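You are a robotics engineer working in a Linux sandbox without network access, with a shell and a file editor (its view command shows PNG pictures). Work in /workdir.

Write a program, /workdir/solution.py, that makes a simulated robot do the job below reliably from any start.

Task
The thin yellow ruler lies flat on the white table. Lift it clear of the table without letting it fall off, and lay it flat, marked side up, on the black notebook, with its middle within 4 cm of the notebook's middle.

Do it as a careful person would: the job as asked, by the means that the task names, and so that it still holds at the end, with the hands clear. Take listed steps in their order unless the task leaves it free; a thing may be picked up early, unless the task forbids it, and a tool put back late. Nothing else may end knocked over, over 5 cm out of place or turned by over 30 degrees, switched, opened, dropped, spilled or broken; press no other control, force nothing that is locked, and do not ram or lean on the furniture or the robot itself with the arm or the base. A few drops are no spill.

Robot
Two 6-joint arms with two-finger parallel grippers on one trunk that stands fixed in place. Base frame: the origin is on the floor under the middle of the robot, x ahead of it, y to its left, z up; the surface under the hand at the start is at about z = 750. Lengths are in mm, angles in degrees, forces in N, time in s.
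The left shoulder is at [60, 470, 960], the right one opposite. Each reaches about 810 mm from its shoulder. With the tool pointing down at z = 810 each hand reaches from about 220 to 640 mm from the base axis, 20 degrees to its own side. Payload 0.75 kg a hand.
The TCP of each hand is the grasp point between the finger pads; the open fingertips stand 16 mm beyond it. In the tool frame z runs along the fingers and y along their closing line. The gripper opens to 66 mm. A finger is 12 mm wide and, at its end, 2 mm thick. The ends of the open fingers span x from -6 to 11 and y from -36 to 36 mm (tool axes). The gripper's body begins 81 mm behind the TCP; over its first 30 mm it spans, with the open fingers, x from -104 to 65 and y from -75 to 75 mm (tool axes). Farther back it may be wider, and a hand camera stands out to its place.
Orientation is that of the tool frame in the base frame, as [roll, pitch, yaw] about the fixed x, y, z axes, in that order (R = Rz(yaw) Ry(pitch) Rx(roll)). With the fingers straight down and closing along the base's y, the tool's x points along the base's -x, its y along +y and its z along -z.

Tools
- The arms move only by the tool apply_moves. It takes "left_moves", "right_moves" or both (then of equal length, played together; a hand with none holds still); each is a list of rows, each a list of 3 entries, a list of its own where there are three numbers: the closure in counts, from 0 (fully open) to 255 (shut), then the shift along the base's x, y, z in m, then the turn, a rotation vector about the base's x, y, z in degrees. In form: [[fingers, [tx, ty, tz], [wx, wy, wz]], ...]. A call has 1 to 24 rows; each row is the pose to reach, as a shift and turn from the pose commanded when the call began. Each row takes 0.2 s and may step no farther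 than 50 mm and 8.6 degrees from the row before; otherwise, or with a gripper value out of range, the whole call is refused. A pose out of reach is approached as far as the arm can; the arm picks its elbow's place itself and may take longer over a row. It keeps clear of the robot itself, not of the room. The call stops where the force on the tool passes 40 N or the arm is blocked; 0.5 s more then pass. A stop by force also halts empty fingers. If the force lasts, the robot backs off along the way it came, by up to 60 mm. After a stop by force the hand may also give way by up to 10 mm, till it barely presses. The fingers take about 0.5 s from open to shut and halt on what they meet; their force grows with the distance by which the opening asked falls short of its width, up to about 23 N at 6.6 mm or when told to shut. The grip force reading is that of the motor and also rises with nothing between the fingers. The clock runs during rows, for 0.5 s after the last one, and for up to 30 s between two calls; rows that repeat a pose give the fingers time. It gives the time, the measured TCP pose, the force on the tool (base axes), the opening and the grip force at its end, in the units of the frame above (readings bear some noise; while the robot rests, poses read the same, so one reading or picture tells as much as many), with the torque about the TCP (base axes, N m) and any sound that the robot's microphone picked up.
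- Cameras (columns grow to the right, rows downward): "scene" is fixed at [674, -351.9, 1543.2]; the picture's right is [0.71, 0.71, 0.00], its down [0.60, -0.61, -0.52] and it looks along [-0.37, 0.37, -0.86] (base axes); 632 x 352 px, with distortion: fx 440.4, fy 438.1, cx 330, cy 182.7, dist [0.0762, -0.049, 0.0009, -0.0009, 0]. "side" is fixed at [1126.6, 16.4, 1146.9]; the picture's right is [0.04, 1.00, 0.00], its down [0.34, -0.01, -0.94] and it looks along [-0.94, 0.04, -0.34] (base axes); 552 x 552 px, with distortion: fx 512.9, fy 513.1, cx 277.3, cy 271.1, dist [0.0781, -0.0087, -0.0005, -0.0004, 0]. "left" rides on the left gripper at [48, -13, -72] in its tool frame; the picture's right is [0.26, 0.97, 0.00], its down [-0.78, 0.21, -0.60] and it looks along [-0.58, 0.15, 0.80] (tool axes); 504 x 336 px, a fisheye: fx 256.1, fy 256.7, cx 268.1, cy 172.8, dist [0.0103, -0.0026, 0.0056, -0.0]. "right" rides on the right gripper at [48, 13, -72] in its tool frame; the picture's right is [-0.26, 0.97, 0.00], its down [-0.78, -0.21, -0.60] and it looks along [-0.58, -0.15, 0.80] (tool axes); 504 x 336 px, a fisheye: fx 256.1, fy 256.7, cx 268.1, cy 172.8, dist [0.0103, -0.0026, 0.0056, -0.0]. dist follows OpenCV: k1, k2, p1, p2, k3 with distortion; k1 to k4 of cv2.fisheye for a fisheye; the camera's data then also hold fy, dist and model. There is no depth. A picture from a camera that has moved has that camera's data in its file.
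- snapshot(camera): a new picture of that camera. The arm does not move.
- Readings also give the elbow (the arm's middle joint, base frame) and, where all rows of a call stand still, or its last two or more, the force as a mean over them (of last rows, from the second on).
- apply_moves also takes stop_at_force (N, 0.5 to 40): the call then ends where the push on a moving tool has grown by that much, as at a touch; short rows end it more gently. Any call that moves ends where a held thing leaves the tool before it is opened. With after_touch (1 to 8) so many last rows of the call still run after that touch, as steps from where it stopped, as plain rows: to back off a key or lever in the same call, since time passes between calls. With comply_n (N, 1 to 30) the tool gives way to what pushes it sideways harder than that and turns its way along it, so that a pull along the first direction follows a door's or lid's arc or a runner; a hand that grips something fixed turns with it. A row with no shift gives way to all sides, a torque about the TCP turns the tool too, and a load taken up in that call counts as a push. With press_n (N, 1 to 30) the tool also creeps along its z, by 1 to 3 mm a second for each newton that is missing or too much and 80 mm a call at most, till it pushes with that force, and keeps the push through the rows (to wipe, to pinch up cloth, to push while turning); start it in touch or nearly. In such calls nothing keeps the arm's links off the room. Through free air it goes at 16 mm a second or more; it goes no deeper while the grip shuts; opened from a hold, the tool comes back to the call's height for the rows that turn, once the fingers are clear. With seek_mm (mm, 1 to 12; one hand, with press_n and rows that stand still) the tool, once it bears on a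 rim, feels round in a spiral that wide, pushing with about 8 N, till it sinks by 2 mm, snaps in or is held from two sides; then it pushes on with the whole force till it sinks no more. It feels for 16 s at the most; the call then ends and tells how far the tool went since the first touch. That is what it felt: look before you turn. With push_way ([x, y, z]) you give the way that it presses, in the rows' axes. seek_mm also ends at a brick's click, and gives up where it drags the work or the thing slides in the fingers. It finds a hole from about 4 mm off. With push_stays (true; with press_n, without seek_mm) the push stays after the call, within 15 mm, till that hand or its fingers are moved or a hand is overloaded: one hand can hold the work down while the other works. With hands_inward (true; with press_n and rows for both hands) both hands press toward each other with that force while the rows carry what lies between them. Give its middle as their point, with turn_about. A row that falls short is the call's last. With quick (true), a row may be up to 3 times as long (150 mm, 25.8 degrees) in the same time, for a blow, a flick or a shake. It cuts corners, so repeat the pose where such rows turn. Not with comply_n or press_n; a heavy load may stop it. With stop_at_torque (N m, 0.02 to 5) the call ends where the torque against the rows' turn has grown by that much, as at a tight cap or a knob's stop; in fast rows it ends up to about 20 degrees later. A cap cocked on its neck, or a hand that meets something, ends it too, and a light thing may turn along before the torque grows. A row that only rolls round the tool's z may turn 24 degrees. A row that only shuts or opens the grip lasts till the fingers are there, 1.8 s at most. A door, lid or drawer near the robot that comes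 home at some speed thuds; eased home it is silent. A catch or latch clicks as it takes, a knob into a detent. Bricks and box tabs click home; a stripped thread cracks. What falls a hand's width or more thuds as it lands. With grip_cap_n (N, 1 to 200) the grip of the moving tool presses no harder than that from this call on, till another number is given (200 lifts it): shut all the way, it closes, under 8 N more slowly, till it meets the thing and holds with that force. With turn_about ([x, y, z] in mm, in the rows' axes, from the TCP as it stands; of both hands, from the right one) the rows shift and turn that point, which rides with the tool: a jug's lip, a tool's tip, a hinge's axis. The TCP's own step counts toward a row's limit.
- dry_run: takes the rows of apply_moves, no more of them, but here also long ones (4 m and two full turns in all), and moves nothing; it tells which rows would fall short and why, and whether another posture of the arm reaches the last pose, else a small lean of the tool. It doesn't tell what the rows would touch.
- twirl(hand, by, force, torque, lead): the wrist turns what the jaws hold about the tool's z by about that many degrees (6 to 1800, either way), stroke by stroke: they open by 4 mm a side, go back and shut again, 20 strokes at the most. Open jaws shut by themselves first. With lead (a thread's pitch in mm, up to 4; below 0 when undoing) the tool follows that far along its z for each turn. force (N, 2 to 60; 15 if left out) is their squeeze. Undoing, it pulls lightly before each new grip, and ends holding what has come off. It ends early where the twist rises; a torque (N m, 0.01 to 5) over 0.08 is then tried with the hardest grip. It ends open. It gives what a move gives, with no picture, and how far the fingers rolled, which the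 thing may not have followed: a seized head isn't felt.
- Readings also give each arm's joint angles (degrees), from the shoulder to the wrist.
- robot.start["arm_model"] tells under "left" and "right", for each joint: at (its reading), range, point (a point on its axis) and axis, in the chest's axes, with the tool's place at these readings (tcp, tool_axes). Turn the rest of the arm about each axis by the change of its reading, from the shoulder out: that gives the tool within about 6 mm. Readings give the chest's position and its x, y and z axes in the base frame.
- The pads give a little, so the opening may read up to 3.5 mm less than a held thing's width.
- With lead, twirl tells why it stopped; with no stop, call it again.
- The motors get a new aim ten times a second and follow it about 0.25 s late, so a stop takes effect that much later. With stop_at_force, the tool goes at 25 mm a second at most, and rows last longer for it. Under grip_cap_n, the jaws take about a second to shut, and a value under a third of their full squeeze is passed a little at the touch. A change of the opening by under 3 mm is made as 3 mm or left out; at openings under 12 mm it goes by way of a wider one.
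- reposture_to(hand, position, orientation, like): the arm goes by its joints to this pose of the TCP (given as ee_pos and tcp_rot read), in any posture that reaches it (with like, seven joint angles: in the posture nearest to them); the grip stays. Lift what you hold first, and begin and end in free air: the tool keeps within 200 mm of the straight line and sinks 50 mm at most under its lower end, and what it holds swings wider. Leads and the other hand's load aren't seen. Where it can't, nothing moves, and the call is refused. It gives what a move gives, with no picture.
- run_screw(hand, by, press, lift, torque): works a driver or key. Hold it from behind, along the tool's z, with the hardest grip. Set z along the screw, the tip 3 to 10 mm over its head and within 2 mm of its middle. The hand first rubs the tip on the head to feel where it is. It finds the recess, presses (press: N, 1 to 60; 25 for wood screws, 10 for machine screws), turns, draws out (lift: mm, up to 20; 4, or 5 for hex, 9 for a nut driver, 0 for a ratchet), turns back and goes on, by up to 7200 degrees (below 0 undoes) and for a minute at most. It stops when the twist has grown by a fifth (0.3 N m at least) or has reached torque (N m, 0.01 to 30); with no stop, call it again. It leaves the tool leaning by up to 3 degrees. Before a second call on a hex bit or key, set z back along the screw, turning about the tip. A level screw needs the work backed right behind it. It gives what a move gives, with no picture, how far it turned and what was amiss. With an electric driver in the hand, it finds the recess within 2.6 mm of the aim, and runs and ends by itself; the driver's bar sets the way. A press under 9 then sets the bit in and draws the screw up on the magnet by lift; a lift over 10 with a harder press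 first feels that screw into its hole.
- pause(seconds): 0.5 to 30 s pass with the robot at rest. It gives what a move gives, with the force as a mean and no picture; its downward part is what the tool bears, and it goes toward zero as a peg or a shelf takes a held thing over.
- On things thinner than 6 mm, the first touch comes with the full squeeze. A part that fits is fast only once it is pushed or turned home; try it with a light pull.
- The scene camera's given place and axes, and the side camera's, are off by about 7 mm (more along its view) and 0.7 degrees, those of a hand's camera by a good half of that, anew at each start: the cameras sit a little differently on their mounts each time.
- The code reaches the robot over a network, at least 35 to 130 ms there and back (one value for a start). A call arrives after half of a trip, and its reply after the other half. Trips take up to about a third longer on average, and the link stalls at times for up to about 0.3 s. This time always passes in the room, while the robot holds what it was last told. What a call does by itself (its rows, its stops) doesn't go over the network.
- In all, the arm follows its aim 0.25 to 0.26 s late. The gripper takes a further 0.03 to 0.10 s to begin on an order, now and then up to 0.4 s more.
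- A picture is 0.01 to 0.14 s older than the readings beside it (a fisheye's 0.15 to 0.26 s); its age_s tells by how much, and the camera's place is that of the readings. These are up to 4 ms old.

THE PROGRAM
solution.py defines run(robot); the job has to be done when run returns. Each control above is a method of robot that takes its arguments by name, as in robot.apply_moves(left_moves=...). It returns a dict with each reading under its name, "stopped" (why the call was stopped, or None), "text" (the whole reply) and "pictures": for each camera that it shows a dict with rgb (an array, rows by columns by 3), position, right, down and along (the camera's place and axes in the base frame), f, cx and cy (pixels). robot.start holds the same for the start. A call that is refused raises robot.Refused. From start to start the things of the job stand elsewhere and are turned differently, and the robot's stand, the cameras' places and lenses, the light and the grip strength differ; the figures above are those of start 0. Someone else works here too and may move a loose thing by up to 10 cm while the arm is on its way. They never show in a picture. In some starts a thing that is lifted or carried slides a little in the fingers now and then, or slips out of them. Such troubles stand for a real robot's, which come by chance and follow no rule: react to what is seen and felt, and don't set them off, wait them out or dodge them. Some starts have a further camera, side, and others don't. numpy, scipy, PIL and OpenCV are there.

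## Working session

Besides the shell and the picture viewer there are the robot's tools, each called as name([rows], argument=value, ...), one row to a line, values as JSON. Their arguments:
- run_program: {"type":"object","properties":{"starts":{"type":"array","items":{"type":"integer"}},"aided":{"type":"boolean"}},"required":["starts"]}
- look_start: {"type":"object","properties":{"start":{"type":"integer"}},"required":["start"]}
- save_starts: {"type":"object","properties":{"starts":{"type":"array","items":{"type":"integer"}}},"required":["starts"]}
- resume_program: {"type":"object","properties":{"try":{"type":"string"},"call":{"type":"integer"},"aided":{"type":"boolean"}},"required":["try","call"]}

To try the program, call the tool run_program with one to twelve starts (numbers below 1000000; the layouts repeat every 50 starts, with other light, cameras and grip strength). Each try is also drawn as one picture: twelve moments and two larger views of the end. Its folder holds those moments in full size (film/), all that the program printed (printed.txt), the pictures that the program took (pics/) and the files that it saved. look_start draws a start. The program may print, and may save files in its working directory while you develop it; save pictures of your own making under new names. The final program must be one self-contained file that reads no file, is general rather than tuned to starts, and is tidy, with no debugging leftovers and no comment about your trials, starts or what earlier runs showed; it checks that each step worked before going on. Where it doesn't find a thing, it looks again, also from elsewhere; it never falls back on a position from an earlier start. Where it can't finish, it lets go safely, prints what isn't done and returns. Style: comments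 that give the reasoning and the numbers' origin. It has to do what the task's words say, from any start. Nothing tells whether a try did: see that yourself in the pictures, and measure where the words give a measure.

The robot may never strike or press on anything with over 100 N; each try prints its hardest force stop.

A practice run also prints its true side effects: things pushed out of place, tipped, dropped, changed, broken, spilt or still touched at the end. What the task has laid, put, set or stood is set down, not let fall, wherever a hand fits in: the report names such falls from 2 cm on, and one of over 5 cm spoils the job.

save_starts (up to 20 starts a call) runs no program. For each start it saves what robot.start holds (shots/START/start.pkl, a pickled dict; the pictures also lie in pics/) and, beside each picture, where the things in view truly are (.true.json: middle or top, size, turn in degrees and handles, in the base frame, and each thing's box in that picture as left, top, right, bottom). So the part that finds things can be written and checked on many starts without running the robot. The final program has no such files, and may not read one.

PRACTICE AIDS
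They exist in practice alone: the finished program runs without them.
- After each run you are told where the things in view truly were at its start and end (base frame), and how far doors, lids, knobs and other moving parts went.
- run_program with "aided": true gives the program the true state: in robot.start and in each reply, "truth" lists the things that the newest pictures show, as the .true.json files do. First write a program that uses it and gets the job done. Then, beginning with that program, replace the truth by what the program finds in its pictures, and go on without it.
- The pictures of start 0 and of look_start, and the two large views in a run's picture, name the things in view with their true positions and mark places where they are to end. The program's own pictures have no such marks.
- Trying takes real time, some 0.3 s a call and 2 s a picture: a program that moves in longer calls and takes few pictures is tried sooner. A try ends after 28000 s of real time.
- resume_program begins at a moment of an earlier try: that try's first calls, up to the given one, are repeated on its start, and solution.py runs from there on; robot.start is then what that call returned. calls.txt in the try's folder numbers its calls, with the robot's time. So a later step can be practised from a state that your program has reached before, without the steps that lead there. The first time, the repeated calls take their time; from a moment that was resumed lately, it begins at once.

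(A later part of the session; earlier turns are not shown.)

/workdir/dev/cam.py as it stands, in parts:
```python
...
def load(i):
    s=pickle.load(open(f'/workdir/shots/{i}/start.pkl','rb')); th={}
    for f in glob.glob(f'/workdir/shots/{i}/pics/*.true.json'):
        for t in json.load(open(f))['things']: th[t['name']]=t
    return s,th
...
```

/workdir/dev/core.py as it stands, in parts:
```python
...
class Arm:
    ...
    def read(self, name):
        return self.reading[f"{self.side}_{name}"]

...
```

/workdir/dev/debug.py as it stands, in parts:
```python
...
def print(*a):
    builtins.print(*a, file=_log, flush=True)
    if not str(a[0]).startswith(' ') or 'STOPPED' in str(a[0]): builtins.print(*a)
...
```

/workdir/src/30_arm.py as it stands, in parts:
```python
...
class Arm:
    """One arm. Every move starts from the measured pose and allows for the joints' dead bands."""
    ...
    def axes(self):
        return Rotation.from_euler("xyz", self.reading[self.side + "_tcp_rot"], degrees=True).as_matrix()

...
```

```bash
cd /workdir; cut -c1-200 runs/011_start120/log.txt
```

```text
  ruler scene [416.1 188.9 752.6] h115.7 tilt[-1.9 -0.3] [9 9 9 9]  
  book  scene [ 482.7 -100.2  763. ] h85.2 tilt[-0.4 -1.1] [9 9 9 8] 
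 plan left lean 0 short 0 h -64 -> [380.  100.  752.6] -120.0 stop
  ruler left [395.  224.2 754.2] h116.5 tilt[1.5 0.1] [0 9 5 5] tcp [412.8 193.4 828.6] 
  ruler left [395.3 223.3 754.2] h116.4 tilt[1.7 0.1] [0 9 6 6] tcp [396.4 219.  807. ] 
  ruler left [394.7 223.8 752.8] h116.3 tilt[1.7 0.1] [0 9 6 6] tcp [394.8 223.3 777.7] 
  touch True [777.7 765.2 765.2] expected 766.2 drift 0.4 F [3.0, -3.5, 9.9]
  opening 24.0 -> 33.1 z 765.1 F [1.2, 0.9, 9.2] t 21.2
  carried [395.5 224.4 790.8] h-63 miss [-1.6 -0.6  2.2] w 33.1
 plan left lean 0 short 0 h -63 -> [380.  200.  752.6] -110.0 stop
  carried [387.3 210.2 790.6] h-87 miss [-0.5 -2.   2. ] w 33.1
  in hand [-0.3 -0.  12.3] -> [-0.3 -7.6 12.2] swing [-0.9 -0.8  0. ] at [379.7 209.8 790.7] 
  carried [378.6 201.6 785.4] h-111 miss [-1.4  1.6 -3.2] w 33.1
  in hand [-0.3 -7.6 12.2] -> [-0.9 -8.  12. ] swing [0.8 0.3 0. ] at [378.  201.2 785.7] 
  ruler scene [396.3 160.9 785.7] h70.1 tilt[-2.3  3.7] [9 9 7 9]  
  book  scene [ 482.7 -100.2  763. ] h85.2 tilt[-0.4 -1. ] [9 9 9 8] 
  carried [376.6 201.8 759.3] h-111 miss [-1.5  0.6 -3.3] w 33.1
  touch True [771.2 765.1 765.1] expected 764.5 drift 0.3 F [1.8, -0.4, 9.4]
  opening 46.0 -> 45.2 z 765.3 F [-3.4, 3.1, 3.2] t 37.6
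  ruler scene [393.9 162.5 752.6] h70.0 tilt[-2.7  0.9] [9 9 9 9]  
  book  scene [ 482.7 -100.3  763. ] h85.2 tilt[-0.3 -1.1] [9 9 9 8] 
 plan right lean 35 short 25 h 70 -> [ 482.7 -100.3  763. ] 90.0 final
  ruler right [382.3 192.  753. ] h67.5 tilt[0.3 0. ] [9 0 7 7] tcp [381.9 130.1 819.5] 
  ruler right [380.4 192.5 753.3] h67.5 tilt[0.5 0.1] [9 0 6 7] tcp [371.4 167.9 803.3] 
  ruler right [381.7 193.7 751.6] h67.4 tilt[0.7 0.3] [9 0 7 7] tcp [368.4 166.8 777.9] 
  touch True [777.9 768.1 768.2] expected 766.9 drift 0.1 F [-10.9, -21.1, 9.0]
  opening 24.0 -> 33.1 z 767.8 F [6.9, 9.5, 6.2] t 62.9
  carried [381.7 196.2 791.7] h68 miss [-1.7  3.3  3.1] w 33.0
 plan right lean 35 short 25 h 68 -> [470.5 -66.5 763. ] 90.0 final
  STOPPED stopped in row 2 (right hand): the force on the tool passed its limit at 40 N (the reading [373.  165.5 816.1] [-16.2, -31.8, 2.3]
  touch True [816.1 780.7 767.9 767.9] expected 766.0 drift 2.3 F [-8.4, -17.2, 10.1]
  opening 46.0 -> 46.0 z 768.1 F [13.9, 25.9, -1.1] t 78.2
  STOPPED stopped in row 3 (right hand): the force on the tool passed its limit at 40 N (the reading [373.4 166.2 777.3] [-2.9, -7.5, 1.4]
Trouble: the hand met something on the way
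  ruler scene [397.7 164.7 752.6] h70.1 tilt[-2.1  1.1] [9 9 9 9]  
  book  scene [ 482.7 -100.2  763. ] h85.2 tilt[-0.4 -1.1] [9 9 9 8] 
 plan left lean 0 short 0 h -110 -> [380.  100.  752.6] -120.0 stop
  ruler left [380.3 202.4 753.5] h69.8 tilt[ 2.4 -0.3] [0 9 5 5] tcp [392.8 166.6 826.6] 
  ruler left [380.3 203.8 753.9] h69.8 tilt[ 2.1 -0.2] [0 9 6 6] tcp [379.8 199.8 807. ] 
  ruler left [380.3 204.  753.2] h69.7 tilt[2.1 0. ] [0 9 6 6] tcp [377.5 203.  777.5] 
  touch True [777.5 765.  765.1] expected 766.6 drift 0.3 F [0.4, -1.0, 10.4]
  opening 24.0 -> 33.1 z 765.0 F [-3.1, 3.2, 7.5] t 102.9
  carried [377.8 204.7 789.5] h-110 miss [-0.7  0.   0.9] w 33.1
 plan left lean 0 short 0 h -110 -> [380.  200.  752.6] -110.0 stop
  carried [379.7 201.3 785.8] h-110 miss [-0.3  1.3 -2.8] w 33.1
  in hand [ 1.5  0.  11.8] -> [ 1.9 -7.9 12.2] swing [-0.2 -0.3  0.1] at [372.4 204.3 785.5] 
  ruler scene [390.9 164.7 785.5] h70.9 tilt[-2.6  2.5] [9 9 7 9]  
  book  scene [ 482.7 -100.3  763. ] h85.2 tilt[-0.4 -1.1] [9 9 9 9] 
  carried [370.1 205.5 760.2] h-110 miss [-2.3  1.2 -2.4] w 33.1
  touch True [772.3 765.1 765.1] expected 764.7 drift 0.4 F [1.6, 0.5, 9.6]
  opening 46.0 -> 44.8 z 765.5 F [-3.8, 2.8, 4.2] t 116.1
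  ruler scene [388.1 165.7 752.6] h70.6 tilt[-2.5  0.9] [9 9 9 9]  
  book  scene [ 482.8 -100.2  763. ] h85.2 tilt[-0.4 -1. ] [9 9 9 8] 
 plan right lean 35 short 25 h 71 -> [ 482.8 -100.2  763. ] 90.0 final
  ruler right [377.5 196.8 753.1] h68.4 tilt[0.4 0.5] [9 0 7 7] tcp [373.4 133.4 827.8] 
  ruler right [375.2 197.  753.1] h68.3 tilt[0.4 0. ] [9 0 6 6] tcp [366.5 174.  808.6] 
  ruler right [374.2 193.6 752.3] h68.3 tilt[0.7 0.4] [9 0 7 7] tcp [362.9 170.6 778.7] 
  touch True [778.7 767.6 767.7] expected 767.7 drift 0.3 F [8.5, 12.4, 10.7]
  opening 24.0 -> 33.1 z 767.6 F [7.7, 16.9, 7.5] t 139.4
  STOPPED stopped in row 6 (right hand): the force on the tool passed its limit at 40 N (the reading [359.6 167.  791.2] [4.6, 8.7, 0.9]
  touch True [791.2 768.  768.1] expected 766.0 drift 3.0 F [-12.8, -26.4, 9.4]
  opening 46.0 -> 46.1 z 767.9 F [-9.1, -19.2, 0.8] t 149.3
  STOPPED stopped in row 3 (right hand): the force on the tool passed its limit at 40 N (the reading [363.2 169.7 785.7] [-13.1, -28.4, 2.8]
Trouble: the hand met something on the way
  ruler scene [385.7 165.1 752.6] h68.9 tilt[-2.3  1.2] [9 9 9 9]  
  book  scene [ 482.7 -100.2  763. ] h85.2 tilt[-0.4 -1.1] [9 9 9 8] 
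 plan right lean 35 short 25 h 69 -> [ 482.7 -100.2  763. ] 90.0 final
  ruler right [374.6 195.8 753.5] h66.6 tilt[0.4 0.5] [9 0 7 7] tcp [369.2 133.7 830.6] 
  ruler right [372.6 195.7 753.3] h66.6 tilt[0.5 0.2] [9 0 6 6] tcp [363.5 172.4 808.4] 
  ruler right [372.8 196.7 751.4] h66.6 tilt[0.5 0. ] [9 0 7 7] tcp [360.4 170.3 782.1] 
  touch True [782.1 767.6 767.6] expected 766.7 drift 0.5 F [-4.9, -8.7, 9.8]
  opening 24.0 -> 33.1 z 767.9 F [-13.0, -29.9, 9.5] t 175.5
  carried [370.5 197.8 789.9] h67 miss [ 0.8 -0.2  1.3] w 33.1
 plan right lean 35 short 25 h 67 -> [467.4 -67.6 763. ] 90.0 final
  carried [403.1 108.2 792.1] h74 miss [ 0.3 -1.1  3.5] w 33.1
  in hand [-14.1  -0.   30.2] -> [-13.9  -0.3  28.9] swing [-0.1 -0.8  0.9] at [403.1 107.3 793. ] 
  carried [434.7  19.7 793.1] h82 miss [-0.4 -1.2  4.5] w 33.1
  in hand [-13.9  -0.3  28.9] -> [-14.7  -0.7  29.6] swing [-0.   0.2  0. ] at [435.2  20.7 793.1] 
  carried [468.4 -69.1 791.8] h90 miss [ 1.  -1.5  3.2] w 33.1
  in hand [-14.7  -0.7  29.6] -> [-13.6  -0.4  28.5] swing [ 0.1 -0.1 -0.1] at [468.1 -70.7 792. ] 
  ruler scene [475.2 -87.4 792. ] h92.6 tilt[-2.3  1. ] [9 9 7 7]  
  book  scene [482.4 -99.8 763. ] h85.0 tilt[-1.4 -1.4] [7 7 4 8] 
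 plan right lean 35 short 25 h 90 -> [475.4 -83.  763. ] 90.0 final
  carried [474.4 -82.9 788. ] h90 miss [-0.9  0.1 -0.6] w 33.1
  in hand [-13.6  -0.4  28.5] -> [-13.3  -0.5  28.8] swing [-0.1  0.1  0.2] at [474.5 -83.  787.6] 
  ruler scene [481.3 -99.9 787.6] h92.6 tilt[-2.4  1.1] [9 9 7 7]  
  book  scene [ 482.9 -100.3  763. ] h85.1 tilt[-0.1 -1.1] [7 4 1 8] 
  carried [474.4 -83.3 776.4] h91 miss [-0.1 -0.3  0.8] w 33.1
  touch True [792.5 780.8 780.8] expected 781.7 drift 1.8 F [-4.8, -4.7, 10.1]
  opening 46.0 -> 46.1 z 781.5 F [2.2, 1.9, -1.1] t 199.6
  ruler scene [477.7 -94.2 752.6] h92.3 tilt[-2.3  0.7] [9 9 9 9]  
  book  scene [ 482.7 -100.5  763. ] h85.2 tilt[-0.4 -0.9] [7 7 9 8] 
Done: the ruler lies on the notebook.
```

```bash
cd /workdir; cut -c1-170 runs/011_start113/log.txt
```

```text
  ruler scene [383.3 261.9 752.6] h51.3 tilt[0.1 2.2] [9 9 9 9]  
  book  scene [591.3 -99.9 763. ] h96.6 tilt[-0.3  0.2] [9 9 9 8] 
 plan left lean 0 short 0 h 51 -> [400.   80.  752.6] 50.0 stop
  ruler left [387.9 265.3 754.2] h44.3 tilt[1.5 0.9] [9 0 7 6] tcp [382.5 267.7 835.9] 
  ruler left [388.2 265.7 753.9] h44.2 tilt[1.4 0.9] [9 0 6 6] tcp [391.6 266.6 809.3] 
  ruler left [387.2 264.7 753.2] h44.1 tilt[1.6 1.1] [9 0 6 6] tcp [386.4 268.3 777.1] 
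  touch True [777.1 765.9 766. ] expected 766.6 drift 0.8 F [-2.3, 2.9, 10.4]
  opening 24.0 -> 32.8 z 765.6 F [4.1, -2.2, 10.3] t 23.9
  carried [385.2 265.1 789.7] h44 miss [-1.3 -0.3  1.1] w 32.8
 plan left lean 0 short 0 h 44 -> [400.   80.  752.6] 50.0 stop
  carried [390.6 175.3 783.6] h47 miss [-2.1  2.7 -5. ] w 32.8
  in hand [ 2.4 -0.  12.4] -> [ 2.   3.  12.7] swing [0.3 0.1 0.1] at [388.6 177.7 783.4] 
  carried [398.8  81.5 783. ] h50 miss [-1.2  1.5 -5.6] w 32.8
  in hand [ 2.   3.  12.7] -> [ 2.4  2.8 12.6] swing [0. 0. 0.] at [398.7  81.  783. ] 
  ruler scene [397.5  76.8 783. ] h56.4 tilt[1.2 3.8] [9 9 8 9]  
  book  scene [591.3 -99.9 763. ] h96.6 tilt[-0.2  0.2] [9 9 9 8] 
  carried [398.1  81.3 761.2] h50 miss [-0.7  0.3 -1.4] w 32.8
  touch True [773.8 765.6 765.6] expected 765.2 drift 0.8 F [-1.7, 1.2, 8.9]
  opening 46.0 -> 44.6 z 766.0 F [-9.6, 10.4, 11.2] t 41.3
  ruler scene [396.8  77.2 752.6] h56.4 tilt[-0.1  2. ] [9 9 9 9]  
  book  scene [591.3 -99.9 763. ] h96.6 tilt[-0.3  0.2] [9 9 9 8] 
 plan right lean 20 short 25 h 56 -> [591.3 -99.9 763. ] 60.0 final
  ruler right [403.   78.1 747.2] h54.7 tilt[-4.  -2.2] [9 0 7 7] tcp [380.4  50.1 822.8] 
  ruler right [402.2  77.8 747.7] h54.6 tilt[-3.8 -2.8] [9 0 6 7] tcp [390.7  60.6 798.3] 
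  ruler right [401.9  77.5 747.6] h54.8 tilt[-3.4 -2.2] [9 0 6 7] tcp [389.   60.1 778.4] 
  touch True [778.4 765.5 765.5] expected 763.0 drift 0.2 F [4.5, 6.2, 9.9]
  opening 24.0 -> 32.8 z 765.3 F [-0.9, 2.2, 7.1] t 66.8
  carried [397.   78.9 787.2] h55 miss [ 1.  -2.8 -1.4] w 32.8
 plan right lean 20 short 25 h 55 -> [591.5 -98.1 763. ] 60.0 final
  carried [460.6  21.8 790.9] h56 miss [-1.2  1.9  2.3] w 32.8
  in hand [-13.4  -0.   24. ] -> [-81.8  -2.9  47.5] swing [-0.1 -0.9  0.2] at [503.2  80.3 793.3] 
  carried [526.6 -39.7 791.9] h58 miss [-0.1 -0.5  3.3] w 32.8
  in hand [-81.8  -2.9  47.5] -> [-148.2   -3.7   71.5] swing [-0.8  0.3  0.6] at [564.1  20.1 792.1] 
  carried [590.9 -98.1 793.9] h60 miss [-0.5  0.   5.3] w 32.8
  in hand [-148.2   -3.7   71.5] -> [-191.8   -3.4   88.4] swing [ 4.   0.1 -1.6] at [614.  -57.5 793.2] 
  ruler scene [ 519.4 -221.5  793.2] h58.7 tilt[0.8 1. ] [9 9 7 8]  
  book  scene [591.3 -99.9 763. ] h96.6 tilt[-0.2  0.3] [9 9 7 7] 
 plan right lean 20 short 25 h 60 -> [440.   40.  752.6] 70.0 stop
  carried [527.1  -9.  790.3] h65 miss [ 0.2 -0.2  1.7] w 32.8
  in hand [-191.8   -3.4   88.4] -> [-219.3   -4.8   99.4] swing [-0.9  0.3  0.7] at [541.   17.2 789.5] 
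  carried [437.7  40.6 789.8] h70 miss [-2.3  0.6  1.2] w 32.8
  in hand [-219.3   -4.8   99.4] -> [-219.3   -4.8   99.4] swing [0. 0. 0.] at [437.7  40.6 789.8] 
  ruler scene [ 361.7 -164.9  789.8] h69.2 tilt[0.4 2.7] [9 9 8 9]  
  book  scene [591.3 -99.9 763. ] h96.6 tilt[-0.3  0.2] [9 9 9 8] 
 plan right lean 20 short 25 h 70 -> [440.   40.  752.6] 70.0 stop
  carried [438.5  40.8 787.7] h70 miss [-1.5  0.8 -0.9] w 32.8
  in hand [-219.3   -4.8   99.4] -> [-219.3   -4.8   99.4] swing [0. 0. 0.] at [438.5  40.8 787.7] 
  ruler scene [ 361.1 -164.5  787.7] h68.9 tilt[0.3 2.9] [9 9 8 9]  
  book  scene [591.3 -99.9 763. ] h96.6 tilt[-0.3  0.3] [9 9 9 8] 
  carried [436.6  40.9 762.9] h70 miss [-1.9  0.1  0.3] w 32.8
  touch True [779.6 764.5 764.5] expected 769.3 drift 1.5 F [-0.5, -1.0, 10.5]
  opening 46.0 -> 44.6 z 764.5 F [-3.5, 0.2, 16.6] t 98.3
  ruler scene [ 366.6 -169.2  752.6] h68.7 tilt[-0.   1.9] [9 9 9 9]  
  book  scene [591.3 -99.9 763. ] h96.6 tilt[-0.3  0.2] [9 9 9 8] 
 plan right lean 20 short 25 h 69 -> [591.3 -99.9 763. ] 60.0 final
  ruler right [ 367.2 -163.2  747.6] h69.6 tilt[-4.3  0.3] [9 0 6 6] tcp [ 360.3 -194.6  839.5] 
  ruler right [ 367.5 -164.   747.7] h69.7 tilt[-3.8  0.1] [9 0 6 7] tcp [ 359.  -182.9  804.5] 
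  ruler right [ 365.7 -162.9  747.1] h70.0 tilt[-3.3  0.3] [9 0 7 7] tcp [ 356.5 -186.3  773.7] 
  touch True [773.7 764.9 765. ] expected 762.4 drift 0.8 F [-0.2, -1.3, 10.6]
  opening 24.0 -> 33.1 z 764.7 F [-6.1, -1.8, 10.0] t 119.9
  carried [ 365.6 -163.2  790.8] h70 miss [ 4.4 -1.9  2.2] w 32.8
 plan right lean 20 short 25 h 70 -> [590.3 -93.9 763. ] 60.0 final
  carried [ 440.9 -141.7  787. ] h67 miss [ 0.4 -1.6 -1.6] w 32.8
  in hand [-18.2  -0.   25. ] -> [-17.   -3.6  24.8] swing [ 0.7 -0.4  0.8] at [ 443.8 -144.3  786.8] 
  carried [ 515.4 -117.3  783.4] h63 miss [ 0.  -0.2 -5.2] w 32.8
  in hand [-17.   -3.6  24.8] -> [-14.9  -3.4  23.8] swing [ 0.2 -0.2 -0.1] at [ 514.2 -119.3  783.7] 
  carried [592.2 -93.2 790.8] h60 miss [1.9 0.7 2.2] w 32.8
  in hand [-14.9  -3.4  23.8] -> [-94.4  -4.3  48. ] swing [ 0.4  0.  -0.1] at [633.3 -21.  793.2] 
  ruler scene [590.1 -84.6 793.2] h61.5 tilt[1.3 2.7] [9 9 7 8]  
  book  scene [591.1 -99.8 763. ] h96.5 tilt[-0.2  0.1] [4 9 3 7] 
 plan None
  carried [591.5 -92.4 792. ] h60 miss [1.2 1.5 3.4] w 32.8
  in hand [-94.4  -4.3  48. ] -> [-95.8  -2.8  42.1] swing [-0.7 -0.4  0.1] at [589.9 -92.4 798.1] 
  ruler scene [ 553.5 -163.3  798.1] h60.1 tilt[1.3 2.5] [9 9 7 8]  
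  book  scene [591.3 -99.9 763. ] h96.6 tilt[-0.2  0.1] [9 9 5 8] 
 plan right lean 20 short 25 h 60 -> [420.  -20.  752.6] 100.0 stop
  carried [506.6 -57.  793.9] h80 miss [ 1.6 -0.9  5.3] w 32.8
  in hand [-95.8  -2.8  42.1] -> [-95.8  -2.8  42.1] swing [0. 0. 0.] at [506.6 -57.  793.9] 
  carried [418.6 -20.1 790.9] h100 miss [-1.4 -0.1  2.3] w 32.8
  in hand [-95.8  -2.8  42.1] -> [-95.8  -2.8  42.1] swing [0. 0. 0.] at [418.6 -20.1 790.9] 
  ruler scene [431.1 -97.2 790.9] h100.0 tilt[0.1 1.8] [9 9 7 6]  
  book  scene [591.3 -99.9 763. ] h96.6 tilt[-0.3  0.2] [9 9 9 8] 
 plan right lean 20 short 25 h 100 -> [578.8 -22.8 763. ] 70.0 final
  carried [497.9 -20.7 784.5] h86 miss [-0.8  0.8 -4.1] w 32.8
  in hand [-95.8  -2.8  42.1] -> [-95.8  -2.8  42.1] swing [0. 0. 0.] at [497.9 -20.7 784.5] 
  carried [579.5 -23.3 783.1] h70 miss [ 0.7 -0.5 -5.5] w 32.8
  in hand [-95.8  -2.8  42.1] -> [-95.8  -2.8  42.1] swing [0. 0. 0.] at [579.5 -23.3 783.1] 
  ruler scene [552.4 -97.  783.1] h70.6 tilt[-0.2  2.5] [9 9 7 7]  
  book  scene [590.9 -99.7 763. ] h96.5 tilt[-0.6  0.1] [7 9 2 8] 
 plan right lean 20 short 25 h 70 -> [420.  -20.  752.6] 100.0 stop
  carried [503.3 -20.1 788.6] h85 miss [ 3.5  1.5 -0. ] w 32.8
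  in hand [-95.8  -2.8  42.1] -> [-95.8  -2.8  42.1] swing [0. 0. 0.] at [503.3 -20.1 788.6] 
  carried [422.6 -19.3 793.3] h100 miss [2.6 0.7 4.7] w 32.8
  in hand [-95.8  -2.8  42.1] -> [-95.8  -2.8  42.1] swing [0. 0. 0.] at [422.6 -19.3 793.3] 
  ruler scene [434.8 -96.5 793.3] h99.4 tilt[0.5 1.5] [9 9 7 6]  
  book  scene [591.3 -99.9 763. ] h96.6 tilt[-0.3  0.3] [9 9 9 8] 
  carried [420.2 -20.6 761.8] h100 miss [-2.5 -1.3 -0.8] w 32.8
  touch True [771.5 762.3 762.3] expected 762.3 drift 2.5 F [-3.7, -2.3, 10.4]
  opening 46.0 -> 44.6 z 762.8 F [-3.4, -4.5, 13.2] t 159.5
  ruler scene [435.5 -97.3 752.6] h99.2 tilt[-0.5  0.1] [9 9 9 9]  
  book  scene [591.3 -99.9 763. ] h96.6 tilt[-0.3  0.2] [9 9 9 8] 
 plan right lean 20 short 25 h 99 -> [591.3 -99.9 763. ] 60.0 final
  ruler right [438.3 -96.1 746.1] h99.6 tilt[-5.1 -0.3] [9 0 6 6] tcp [ 434.  -125.4  828.9] 
  ruler right [439.3 -96.3 745.5] h99.6 tilt[-5.  -0.5] [9 0 6 7] tcp [ 443.5 -117.1  797.8] 
  ruler right [438.5 -96.5 744.9] h99.8 tilt[-4.8 -0.2] [9 0 6 7] tcp [ 445.5 -118.   775.9] 
  touch True [775.9 762.4 762.4] expected 760.2 drift 0.8 F [-1.1, -1.4, 8.3]
  opening 24.0 -> 33.1 z 762.3 F [-0.7, -1.5, 9.0] t 182.1
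  carried [441.1 -96.7 787. ] h100 miss [-0.2 -0.7 -1.6] w 33.1
 plan right lean 20 short 25 h 100 -> [596.9 -99.3 763. ] 50.0 final
  carried [520.  -98.8 789.4] h75 miss [ 1.  -0.8  0.8] w 33.1
  in hand [-15.7   0.   24.1] -> [-18.1  -2.5  25.6] swing [-0.5  0.1 -1.4] at [523.1 -96.7 788.8] 
  carried [ 596.6 -101.2  786.5] h49 miss [-0.3 -1.9 -2.1] w 33.1
  in hand [-18.1  -2.5  25.6] -> [-59.4   0.1  32.7] swing [-12.9   0.1   4.5] at [622.3 -68.8 793.5] 
  ruler scene [ 595.2 -103.3  793.5] h51.1 tilt[-0.7  2.2] [9 9 7 9]  
  book  scene [591.  -99.7 763. ] h96.5 tilt[-0.4  0.2] [7 9 3 7] 
  carried [623.4 -67.  775.4] h50 miss [ 1.1  1.8 -0.2] w 32.8
  touch True [785.1 784.9 784.8 785.1 785.1] expected 775.3 drift 8.4 F [-3.4, -1.7, 9.0]
  opening 46.0 -> 45.4 z 786.9 F [-10.4, -10.7, 8.3] t 206.9
  ruler scene [597.9 -91.4 752.6] h49.8 tilt[1.1 1.4] [9 9 9 9]  
  book  scene [589.9 -99.5 763. ] h96.6 tilt[-0.4  0.2] [9 9 7 6] 
Done: the ruler lies on the notebook.
```

```bash
cd /workdir; ls runs/011_start113/pics | grep png | tr '\n' ' '; cat dev/mont.py; cat dev/pic.py
```

```text
000_left.png 000_right.png 000_scene.png 000_side.png 004_scene.png 007_left.png 010_left.png 012_left.png 020_left.png 024_left.png 025_scene.png 036_scene.png 039_right.png 042_right.png 044_right.png 053_right.png 057_right.png 059_right.png 060_scene.png 063_right.png 067_right.png 068_scene.png 070_right.png 071_scene.png 081_scene.png 083_right.png 087_right.png 089_right.png 098_right.png 101_right.png 104_right.png 105_scene.png 107_right.png 108_scene.png 110_right.png 113_right.png 114_scene.png 116_right.png 118_right.png 119_scene.png 121_right.png 123_right.png 124_scene.png 133_scene.png 135_right.png 138_right.png 140_right.png 150_right.png 152_right.png 153_scene.png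 166_scene.png import sys,cv2,numpy as np
out=sys.argv[1]; cols=int(sys.argv[2]); sc=float(sys.argv[3]); ims=[]
for f in sys.argv[4:]:
    im=cv2.imread(f)
    if sc!=1: im=cv2.resize(im,None,fx=sc,fy=sc,interpolation=cv2.INTER_AREA if sc<1 else cv2.INTER_CUBIC)
    cv2.putText(im,'/'.join(f.split('/')[-3:]).replace('/pics',''),(5,15),0,0.5,(0,255,0),1); ims.append(im)
H=max(i.shape[0] for i in ims);W=max(i.shape[1] for i in ims)
rows=(len(ims)+cols-1)//cols
S=np.zeros((rows*H,cols*W,3),np.uint8)
for k,im in enumerate(ims): S[k//cols*H:k//cols*H+im.shape[0],k%cols*W:k%cols*W+im.shape[1]]=im
cv2.imwrite(out,S)
import json,numpy as np
from PIL import Image
def loadpic(f):
    p=json.load(open(f[:-4]+'.json')); p['rgb']=np.array(Image.open(f).convert('RGB')); tcp=None
    if f.endswith(('left.png','right.png')):
        s=-1 if f.endswith('left.png') else 1
        M=np.array([[-.26*s,.97,0],[-.78,-.21*s,-.6],[-.58,-.15*s,.8]]).T
        A=np.column_stack([p['right'],p['down'],p['along']])@np.linalg.inv(M); tcp=np.array(p['position'])-A@[48,13*s,-72]
    return p,tcp
```

```bash
cd /workdir; P=runs/011_start113/pics; python3 dev/mont.py view/a.png 3 1 $P/044_right.png $P/053_right.png $P/057_right.png $P/059_right.png $P/104_right.png $P/152_right.png $P/060_scene.png $P/153_scene.png $P/166_scene.png
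```

```text
(no output)
```

View /workdir/view/a.png

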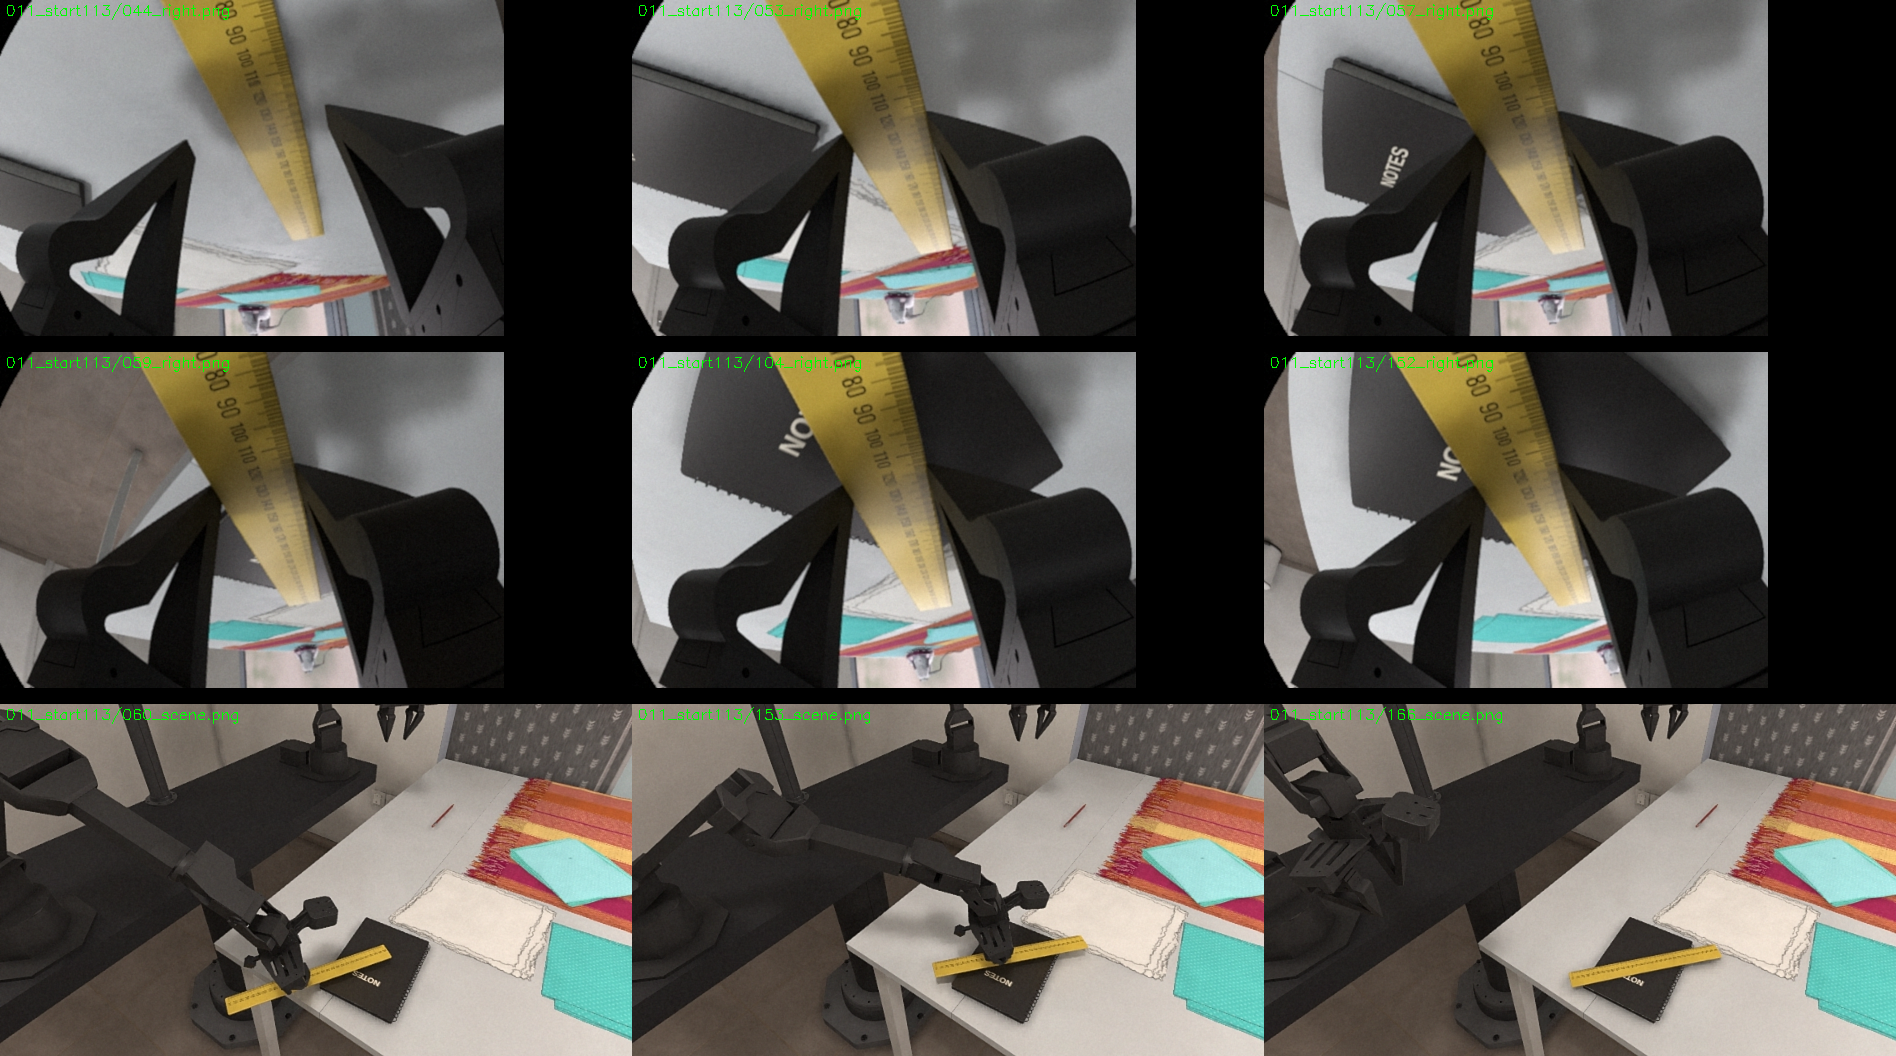

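```bash
cd /workdir; cat dev/t_slack.py; cat > dev/t_force.py <<'E'
import sys,glob,pickle,numpy as np
exec(''.join(open(f).read() for f in sorted(glob.glob('src/*.py'))))
class R: pass
rows=[]
for f in glob.glob('runs/01*/moves.pkl'):
    st,mv=pickle.load(open(f,'rb')); r=R(); r.start=st
    arms={s:Arm(r,s) for s in('left','right')}
    for k,x in mv:
        s='left' if 'left_moves' in k else 'right'; a=arms[s]; a.reading=x
        w=a.tcp-a.hand*a.axes[:,2]-a.shoulder; sp=a.upper_arm+a.forearm-np.linalg.norm(w)
        rows.append((sp,np.linalg.norm(x[s+'_contact_force']),bool(x['stopped'])))
rows=np.array(rows); print(a.upper_arm,a.forearm,a.hand)
e=[0,4,8,12,16,20,25,30,40,50,70,100,200,500]
for lo,hi in zip(e,e[1:]):
    m=(rows[:,0]>=lo)&(rows[:,0]<hi)
    if m.any(): print(lo,hi,m.sum(),np.percentile(rows[m,1],[50,90,100]).round(1),rows[m,2].sum())
E
python3 dev/t_force.py
echo; grep -h "in hand" runs/01*/log.txt | grep -E '\[ ?-?[0-9.]+ +-?0\. ' | cut -c1-90
```

```text
import sys,pickle,types; 
exec(''.join(open('src/'+f).read() for f in('10_geometry.py','20_vision.py','30_arm.py')))
np.set_printoptions(precision=2,suppress=True,linewidth=200,sign=' ',floatmode='fixed')
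def records(d):
    start,moves=pickle.load(open(d+'/moves.pkl','rb')); rob=types.SimpleNamespace(start=start); out=[]
    for side in('left','right'):
        arm=Arm(rob,side); P,A=arm.tcp,arm.axes; qc=arm.joints
        for k,r in moves:
            if side+'_moves' not in k: continue
            q0=arm.joints; qs=[qc]
            for g,t,w in k[side+'_moves']: qs.append(arm.solve(P+np.array(t)*1000,turn(w)@A,qs[-1]))
            P,A=P+np.array(t)*1000,turn(w)@A; qc=qs[-1]; arm.reading=r
            if r['stopped']: P,A,qc=arm.tcp,arm.axes,arm.joints
            J=arm.forward(arm.joints)[2]; tau=J[:3].T@np.array(r[side+'_contact_force'])/17.453+J[3:].T@np.array(r[side+'_moment'])
            out.append(dict(side=side,cmd=np.array(qs),q0=q0,q=arm.joints,tcp=arm.tcp,tau=tau,g=g,stopped=r['stopped'],w=arm.width,F=r[side+'_contact_force']))
    return out
if __name__=='__main__':
    for r in records(sys.argv[1]):
        if r['side']==sys.argv[2]: print(f"z{r['tcp'][2]:6.1f} g{r['g']:3d} dq",(r['q']-r['q0']).clip(-9,9),'slack',r['cmd'][-1]-r['q'],'tau',r['tau'][:4])
305.8525952154077 299.99393327199135 199.70613410709225
4 8 2 [22.9 34.6 37.5] 0.0
8 12 4 [22.9 36.4 40.3] 0.0
12 16 24 [15.  31.2 34.5] 2.0
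16 20 9 [21.6 35.6 35.8] 2.0
20 25 12 [10.5 29.9 34.3] 0.0
25 30 9 [ 8.4 25.3 27.3] 0.0
30 40 46 [10.9 28.4 33. ] 0.0
40 50 90 [12.8 26.5 32.1] 0.0
50 70 117 [12.1 27.6 29.9] 0.0
70 100 95 [12.  24.3 28.6] 0.0
100 200 253 [10.9 19.2 24. ] 0.0
200 500 170 [13.6 15.4 18.2] 0.0

  in hand [ 2.2 -0.  12.1] -> [ 3.9  3.5 11.4] swing [ 0.3 -0.1  0.3] at [432.9  73.6 789.
  in hand [ 3.9  3.5 11.4] -> [ 3.7  3.4 11.5] swing [-0.1 -0.   0.1] at [401.7  20.2 788.
  in hand [ 7.4 -0.  15.4] -> [ 3.9  0.3 16.5] swing [-0.1  0.5 -0.2] at [427.2 -85.4 792.
  in hand [-18.4  -0.   24.6] -> [-16.5  -3.8  23.5] swing [-0.2 -0.2 -0.2] at [423.7 167.
  in hand [ 3.  -0.  15.7] -> [ 2.7 -2.4 15.3] swing [ 0.2 -0.2  0.1] at [461.1 189.6 786.
  in hand [ 7.3  0.  15.2] -> [ 1.2 -1.4 17.4] swing [ 0.5 -0.1 -0.6] at [443.6 -56.5 794.
  in hand [-17.6   0.   20.9] -> [-16.6  -1.2  20.7] swing [ 0.2 -0.5 -0.6] at [412.3 233.
  in hand [-1.  -0.   7.8] -> [-2.2  1.3  7.5] swing [-0.  -0.1  0.6] at [329.6 143.3 786.
  in hand [10.5  0.  14.4] -> [ 8.  -3.2 15.6] swing [-1.3 -0.2 -0.7] at [357.6 -10.4 793.
  in hand [-14.6  -0.   26.6] -> [-13.1  -1.   25.8] swing [-0.5 -0.7  0.7] at [375.6 111.
  in hand [ 6.5  0.  13.6] -> [ 0.2 -0.9 16.4] swing [ 0.   0.3 -0.5] at [400.2 -53.4 791.
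  in hand [12.6 -0.  19. ] -> [10.7 -1.2 20.1] swing [-0.4 -0.3 -0.2] at [440.2 -82.5 793.
  in hand [10.7 -1.2 20.1] -> [10.8 -0.8 20.2] swing [ 0. -0. -0.] at [ 419.4 -151.   793.
  in hand [-0.1 -0.   9.8] -> [ 1.3 -2.  10.3] swing [-0.  -0.4 -0.2] at [460.9 107.3 788.
  in hand [ 5.3 -0.  12.2] -> [ 6.1  2.1 12.3] swing [-0.3 -0.7 -0. ] at [439.2 -28.2 793.
  in hand [ 4.4 -0.  13.9] -> [ 3.5  1.9 14.2] swing [-0.3 -0.5  0.2] at [319.4  41.2 784.
  in hand [ 4.2 -0.   8.1] -> [3.3 1.2 8. ] swing [ 0.1 -0.   0.1] at [363.9 -52.6 792.6] 
  in hand [3.3 1.2 7.8] -> [2.9 1.  7.6] swing [ 0.1 -0.   0. ] at [ 433.2 -210.4  792.6] 
  in hand [ 4.7  0.  13.4] -> [ 2.2 -2.  14. ] swing [ 0.2 -0.1 -0.1] at [404.4 173.4 784.
  in hand [-15.    0.   18.3] -> [-92.5   2.7  42.3] swing [-7.4 -0.3  1.1] at [405.6  81.
  in hand [-92.5   2.7  42.3] -> [-92.5   2.7  42.3] swing [0. 0. 0.] at [363.5 -67.1 793.
  in hand [-92.5   2.7  42.3] -> [-92.5   2.7  42.3] swing [0. 0. 0.] at [ 358.4 -144.6  7
  in hand [-92.5   2.7  42.3] -> [-92.5   2.7  42.3] swing [0. 0. 0.] at [376.  -66.1 783.
  in hand [ 3.7  0.  12.8] -> [ 4.5 -1.3 12.9] swing [ 0.3 -0.1 -0.1] at [437.5 106.2 788.
  in hand [ 4.5 -1.3 12.9] -> [ 4.3 -1.1 12.6] swing [0. 0. 0.] at [420.2  40.7 785.9] 
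  in hand [ 8.2 -0.  14.7] -> [ 8.3  2.9 15.4] swing [ 0.  -0.8  0.3] at [458.4 -27.5 791.
  in hand [ 8.1  2.5 14.8] -> [ 8.4  2.6 14.8] swing [-0.1  0.   0.1] at [ 550.8 -155.7  7
  in hand [ 2.4 -0.  12.4] -> [ 2.   3.  12.7] swing [0.3 0.1 0.1] at [388.6 177.7 783.4] 
  in hand [ 2.   3.  12.7] -> [ 2.4  2.8 12.6] swing [0. 0. 0.] at [398.7  81.  783. ] 
  in hand [-13.4  -0.   24. ] -> [-81.8  -2.9  47.5] swing [-0.1 -0.9  0.2] at [503.2  80.
  in hand [-219.3   -4.8   99.4] -> [-219.3   -4.8   99.4] swing [0. 0. 0.] at [437.7  40.
  in hand [-219.3   -4.8   99.4] -> [-219.3   -4.8   99.4] swing [0. 0. 0.] at [438.5  40.
  in hand [-18.2  -0.   25. ] -> [-17.   -3.6  24.8] swing [ 0.7 -0.4  0.8] at [ 443.8 -14
  in hand [-14.9  -3.4  23.8] -> [-94.4  -4.3  48. ] swing [ 0.4  0.  -0.1] at [633.3 -21.
  in hand [-95.8  -2.8  42.1] -> [-95.8  -2.8  42.1] swing [0. 0. 0.] at [506.6 -57.  793.
  in hand [-95.8  -2.8  42.1] -> [-95.8  -2.8  42.1] swing [0. 0. 0.] at [418.6 -20.1 790.
  in hand [-95.8  -2.8  42.1] -> [-95.8  -2.8  42.1] swing [0. 0. 0.] at [497.9 -20.7 784.
  in hand [-95.8  -2.8  42.1] -> [-95.8  -2.8  42.1] swing [0. 0. 0.] at [579.5 -23.3 783.
  in hand [-95.8  -2.8  42.1] -> [-95.8  -2.8  42.1] swing [0. 0. 0.] at [503.3 -20.1 788.
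  in hand [-95.8  -2.8  42.1] -> [-95.8  -2.8  42.1] swing [0. 0. 0.] at [422.6 -19.3 793.
  in hand [-15.7   0.   24.1] -> [-18.1  -2.5  25.6] swing [-0.5  0.1 -1.4] at [523.1 -96.
  in hand [ 0.7 -0.  12.1] -> [ 2.1 -2.3 12.4] swing [ 0.  -0.5 -0.4] at [455.7 147.7 791.
  in hand [ 2.1 -2.3 12.4] -> [ 1.3 -1.6 12.4] swing [ 0.2 -0.   0. ] at [398.8  60.7 787.
  in hand [13.8 -0.   7.1] -> [15.1  0.6  6.4] swing [-0.  -0.4  0.6] at [447.6  -3.  790.
  in hand [-0.9 -0.   8.5] -> [-2.2  0.4  8.6] swing [ 0.  -0.   0.1] at [390.5 157.  785.
  in hand [-15.1  -0.   26.5] -> [-95.    0.9  65.8] swing [-0.6 -0.6  1. ] at [505.7  99.
  in hand [-95.    0.9  65.8] -> [-95.    0.9  65.8] swing [0. 0. 0.] at [518.9 -21.6 794.
  in hand [-95.    0.9  65.8] -> [-95.    0.9  65.8] swing [0. 0. 0.] at [574.1 -66.6 785.
  in hand [-95.    0.9  65.8] -> [-95.    0.9  65.8] swing [0. 0. 0.] at [516.7  -8.9 794.
  in hand [-95.    0.9  65.8] -> [-95.    0.9  65.8] swing [0. 0. 0.] at [457.5  42.8 786.
  in hand [-95.    0.9  65.8] -> [-95.    0.9  65.8] swing [0. 0. 0.] at [399.1  99.1 786.
  in hand [-95.    0.9  65.8] -> [-95.    0.9  65.8] swing [0. 0. 0.] at [485.9  62.4 787.
  in hand [-95.    0.9  65.8] -> [-91.6   1.5  58. ] swing [-4.   0.   2.1] at [568.6  14.
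  in hand [-88.4  -0.5  66.3] -> [-88.4  -0.5  66.3] swing [0. 0. 0.] at [646.1 -33.8 784.
  in hand [ 3.5  0.  13.8] -> [ 2.   0.7 14.3] swing [ 0.  -0.2 -0.2] at [331.3  97.  783.
  in hand [2. 0. 8.] -> [2.2 1.1 7.6] swing [ 0.1 -0.2 -0.3] at [371.4 -74.3 791.7] 
  in hand [2.6 0.  4.7] -> [3.  2.8 4.4] swing [-0.2 -0.3 -0.2] at [500.6 145.3 791.6] 
  in hand [3.3 2.7 4.6] -> [3.5 3.  4.5] swing [ 1. -0.  0.] at [400.9  19.3 788.2] 
  in hand [ 7.2 -0.  16. ] -> [ 7.2 -0.  16. ] swing [0. 0. 0.] at [440.4 -39.7 791.5] 
  in hand [ 7.2 -0.  16. ] -> [ 7.8  2.8 16. ] swing [ 0.3 -0.1  0.2] at [493.5 -97.5 791.
  in hand [11.  -0.  16.8] -> [10.2  0.5 17.5] swing [-0.2 -0.3 -0. ] at [377.2 174.6 784.
  in hand [11.3  0.6 16.8] -> [12.2  0.4 16.9] swing [-0.8 -0.   0.3] at [353.5  -1.9 784.
  in hand [11.2  0.8 17. ] -> [10.8  0.7 17.1] swing [ 0.3 -0.  -0. ] at [ 334.2 -107.6  7
  in hand [-0.9  0.  10. ] -> [-1.   0.8 10.5] swing [ 0.1  0.  -0.1] at [313.7 126.2 784.
  in hand [-26.7  -0.   15. ] -> [-27.9  -0.7  15.2] swing [0.1 0.  1.1] at [361.7  -5.8 7
  in hand [-27.7  -0.4  15. ] -> [-27.7  -0.6  14.8] swing [ 0.  -0.  -0.1] at [ 435.3 -13
  in hand [-0.3 -0.  12.3] -> [-0.3 -7.6 12.2] swing [-0.9 -0.8  0. ] at [379.7 209.8 790.
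  in hand [ 1.5  0.  11.8] -> [ 1.9 -7.9 12.2] swing [-0.2 -0.3  0.1] at [372.4 204.3 785.
  in hand [-14.1  -0.   30.2] -> [-13.9  -0.3  28.9] swing [-0.1 -0.8  0.9] at [403.1 107.
```

```bash
cd /workdir; python3 - <<'E'
import pickle,numpy as np
st,mv=pickle.load(open('runs/011_start120/moves.pkl','rb'))
for i,(k,x) in enumerate(mv):
    if x['stopped']:
        print(i,x['stopped']); print({a:b for a,b in x.items() if a.startswith('right')}); print(len(k['right_moves']),np.round(np.array([r[1] for r in k['right_moves']])*1000,1).tolist())
        print('prev',mv[i-1][1]['right_ee_pos'],mv[i-1][1]['right_contact_force'])
E
cat runs/011_start120/printed.txt | head -30; cat dev/t_plan.py
```

```text
27 stopped in row 2 (right hand): the force on the tool passed its limit at 40 N (the readings are from after the stop); the commanded pose is now the measured one
{'right_ee_pos': [373.0, 165.5, 816.1], 'right_tcp_rot': [179.8, 37.1, -112.3], 'right_contact_force': [-16.2, -31.8, 2.3], 'right_moment': [0.4, -0.13, -0.06], 'right_gripper_width': 33.0, 'right_gripper_force': 19.2, 'right_joint angles': [62.9, 63.7, 0.0, 38.6, 4.7, 40.8, -7.5], 'right_elbow': [195.1, -207.0, 1039.0], "right joints allow a turn about the tool's z of": [180.0, -160.0]}
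8 [[4.3, -12.6, -0.5], [9.0, -25.4, -1.1], [13.8, -38.1, -1.7], [18.6, -50.9, -2.3], [23.4, -63.7, -2.9], [28.1, -76.4, -3.5], [32.9, -89.2, -4.1], [32.9, -89.2, -4.1]]
prev [370.3, 168.6, 807.7] [13.4, 25.3, -6.6]
33 stopped in row 3 (right hand): the force on the tool passed its limit at 40 N (the readings are from after the stop); the commanded pose is now the measured one
{'right_ee_pos': [373.4, 166.2, 777.3], 'right_tcp_rot': [179.9, 37.0, -112.4], 'right_contact_force': [-2.9, -7.5, 1.4], 'right_moment': [0.0, 0.07, -0.05], 'right_gripper_width': 46.1, 'right_gripper_force': 0.1, 'right_joint angles': [63.0, 67.9, 0.0, 37.7, 4.7, 37.5, -7.4], 'right_elbow': [196.0, -202.0, 1018.0], "right joints allow a turn about the tool's z of": [180.0, -160.0]}
3 [[-0.0, 1.5, 5.9], [0.3, 2.8, 11.9], [0.3, 2.8, 11.9]]
prev [373.1, 165.2, 771.3] [16.3, 28.8, -9.6]
58 stopped in row 6 (right hand): the force on the tool passed its limit at 40 N (the readings are from after the stop); the commanded pose is now the measured one
{'right_ee_pos': [359.6, 167.0, 791.2], 'right_tcp_rot': [180.0, 34.1, -111.9], 'right_contact_force': [4.6, 8.7, 0.9], 'right_moment': [-0.36, 0.28, 0.04], 'right_gripper_width': 33.0, 'right_gripper_force': 18.8, 'right_joint angles': [64.2, 67.0, 0.0, 35.6, 3.2, 43.4, -5.5], 'right_elbow': [190.1, -200.0, 1021.8], "right joints allow a turn about the tool's z of": [180.0, -170.0]}
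6 [[2.1, 3.3, 33.4], [2.1, 3.1, 40.6], [2.0, 3.0, 47.9], [2.0, 2.9, 55.2], [2.1, 3.1, 63.1], [2.1, 3.1, 63.1]]
prev [357.5, 174.1, 767.6] [7.7, 16.9, 7.5]
63 stopped in row 3 (right hand): the force on the tool passed its limit at 40 N (the readings are from after the stop); the commanded pose is now the measured one
{'right_ee_pos': [363.2, 169.7, 785.7], 'right_tcp_rot': [-179.6, 35.5, -111.7], 'right_contact_force': [-13.1, -28.4, 2.8], 'right_moment': [0.42, -0.12, -0.03], 'right_gripper_width': 46.1, 'right_gripper_force': 0.1, 'right_joint angles': [64.1, 67.9, 0.0, 35.5, 3.0, 41.3, -5.7], 'right_elbow': [191.0, -200.0, 1018.1], "right joints allow a turn about the tool's z of": [180.0, -170.0]}
3 [[2.0, 1.4, 6.0], [3.4, 3.1, 12.1], [3.4, 3.1, 12.1]]
prev [360.1, 164.8, 770.9] [4.8, 6.4, -8.0]
  STOPPED stopped in row 2 (right hand): the force on the tool passed its limit at 40 N (the reading [373.  165.5 816.1] [-16.2, -31.8, 2.3]
  STOPPED stopped in row 3 (right hand): the force on the tool passed its limit at 40 N (the reading [373.4 166.2 777.3] [-2.9, -7.5, 1.4]
Trouble: the hand met something on the way
  STOPPED stopped in row 6 (right hand): the force on the tool passed its limit at 40 N (the reading [359.6 167.  791.2] [4.6, 8.7, 0.9]
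  STOPPED stopped in row 3 (right hand): the force on the tool passed its limit at 40 N (the reading [363.2 169.7 785.7] [-13.1, -28.4, 2.8]
Trouble: the hand met something on the way
Done: the ruler lies on the notebook.
import sys,time,pickle,types; sys.path.insert(0,'dev')
exec(''.join(open('src/'+f).read() for f in('10_geometry.py','20_vision.py','30_arm.py','40_plan.py')))
from cam import load
np.set_printoptions(precision=0,suppress=True,linewidth=200)
ims=[]
for i in range(int(sys.argv[1]),int(sys.argv[2])):
    s,th=load(i); v=View(s['pictures']['scene']); rob=types.SimpleNamespace(start=s); arms=[Arm(rob,'left'),Arm(rob,'right')]
    r=find_ruler(v,752.6); b=find_book(v); t0=time.time(); T=Table(r,b)
    im=np.clip(v.from_above(750)[0]*200,0,255).astype(np.uint8)[:,:,::-1].copy(); im[T.clearance>0,1]//=2; im[T.clearance>0,1]+=100; I=T.inland(area_points(750)); im[(I>=0)&(I<6)]=(255,0,0)
    m,h=r.middle,r.heading; txt=''
    for k in range(3):
        leg=plan(arms,m,h,b,T)
        if leg is None: txt+=' NONE'; break
        txt+=f" | {leg.grasp.arm.side[0]} lean {leg.grasp.lean} short {leg.grasp.short} h {wrap(leg.heading):.0f}->{leg.goal_heading:.0f} "+(f"off-axis {abs(wrap(leg.goal_heading-b.heading,180)):.0f}" if leg.final else f"{leg.goal[:2]}")
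        m,h=leg.goal,leg.goal_heading
        e=[((m+sg*156*way(h))[:2]-AREA[0])[::-1]/CELL for sg in(-1,1)]; cv2.line(im,tuple(np.int32(e[0])),tuple(np.int32(e[1])),(0,0,255),8)
        if leg.final: break
    print(i,T.corner,txt,f'{time.time()-t0:.1f}s')
    im=im[::-1,::-1].copy(); cv2.putText(im,str(i),(3,14),0,.5,(0,255,255),1); ims.append(im)
while len(ims)%6: ims.append(ims[0]*0)
cv2.imwrite('view/a.png',np.vstack([np.hstack(ims[k:k+6]) for k in range(0,len(ims),6)]))
```

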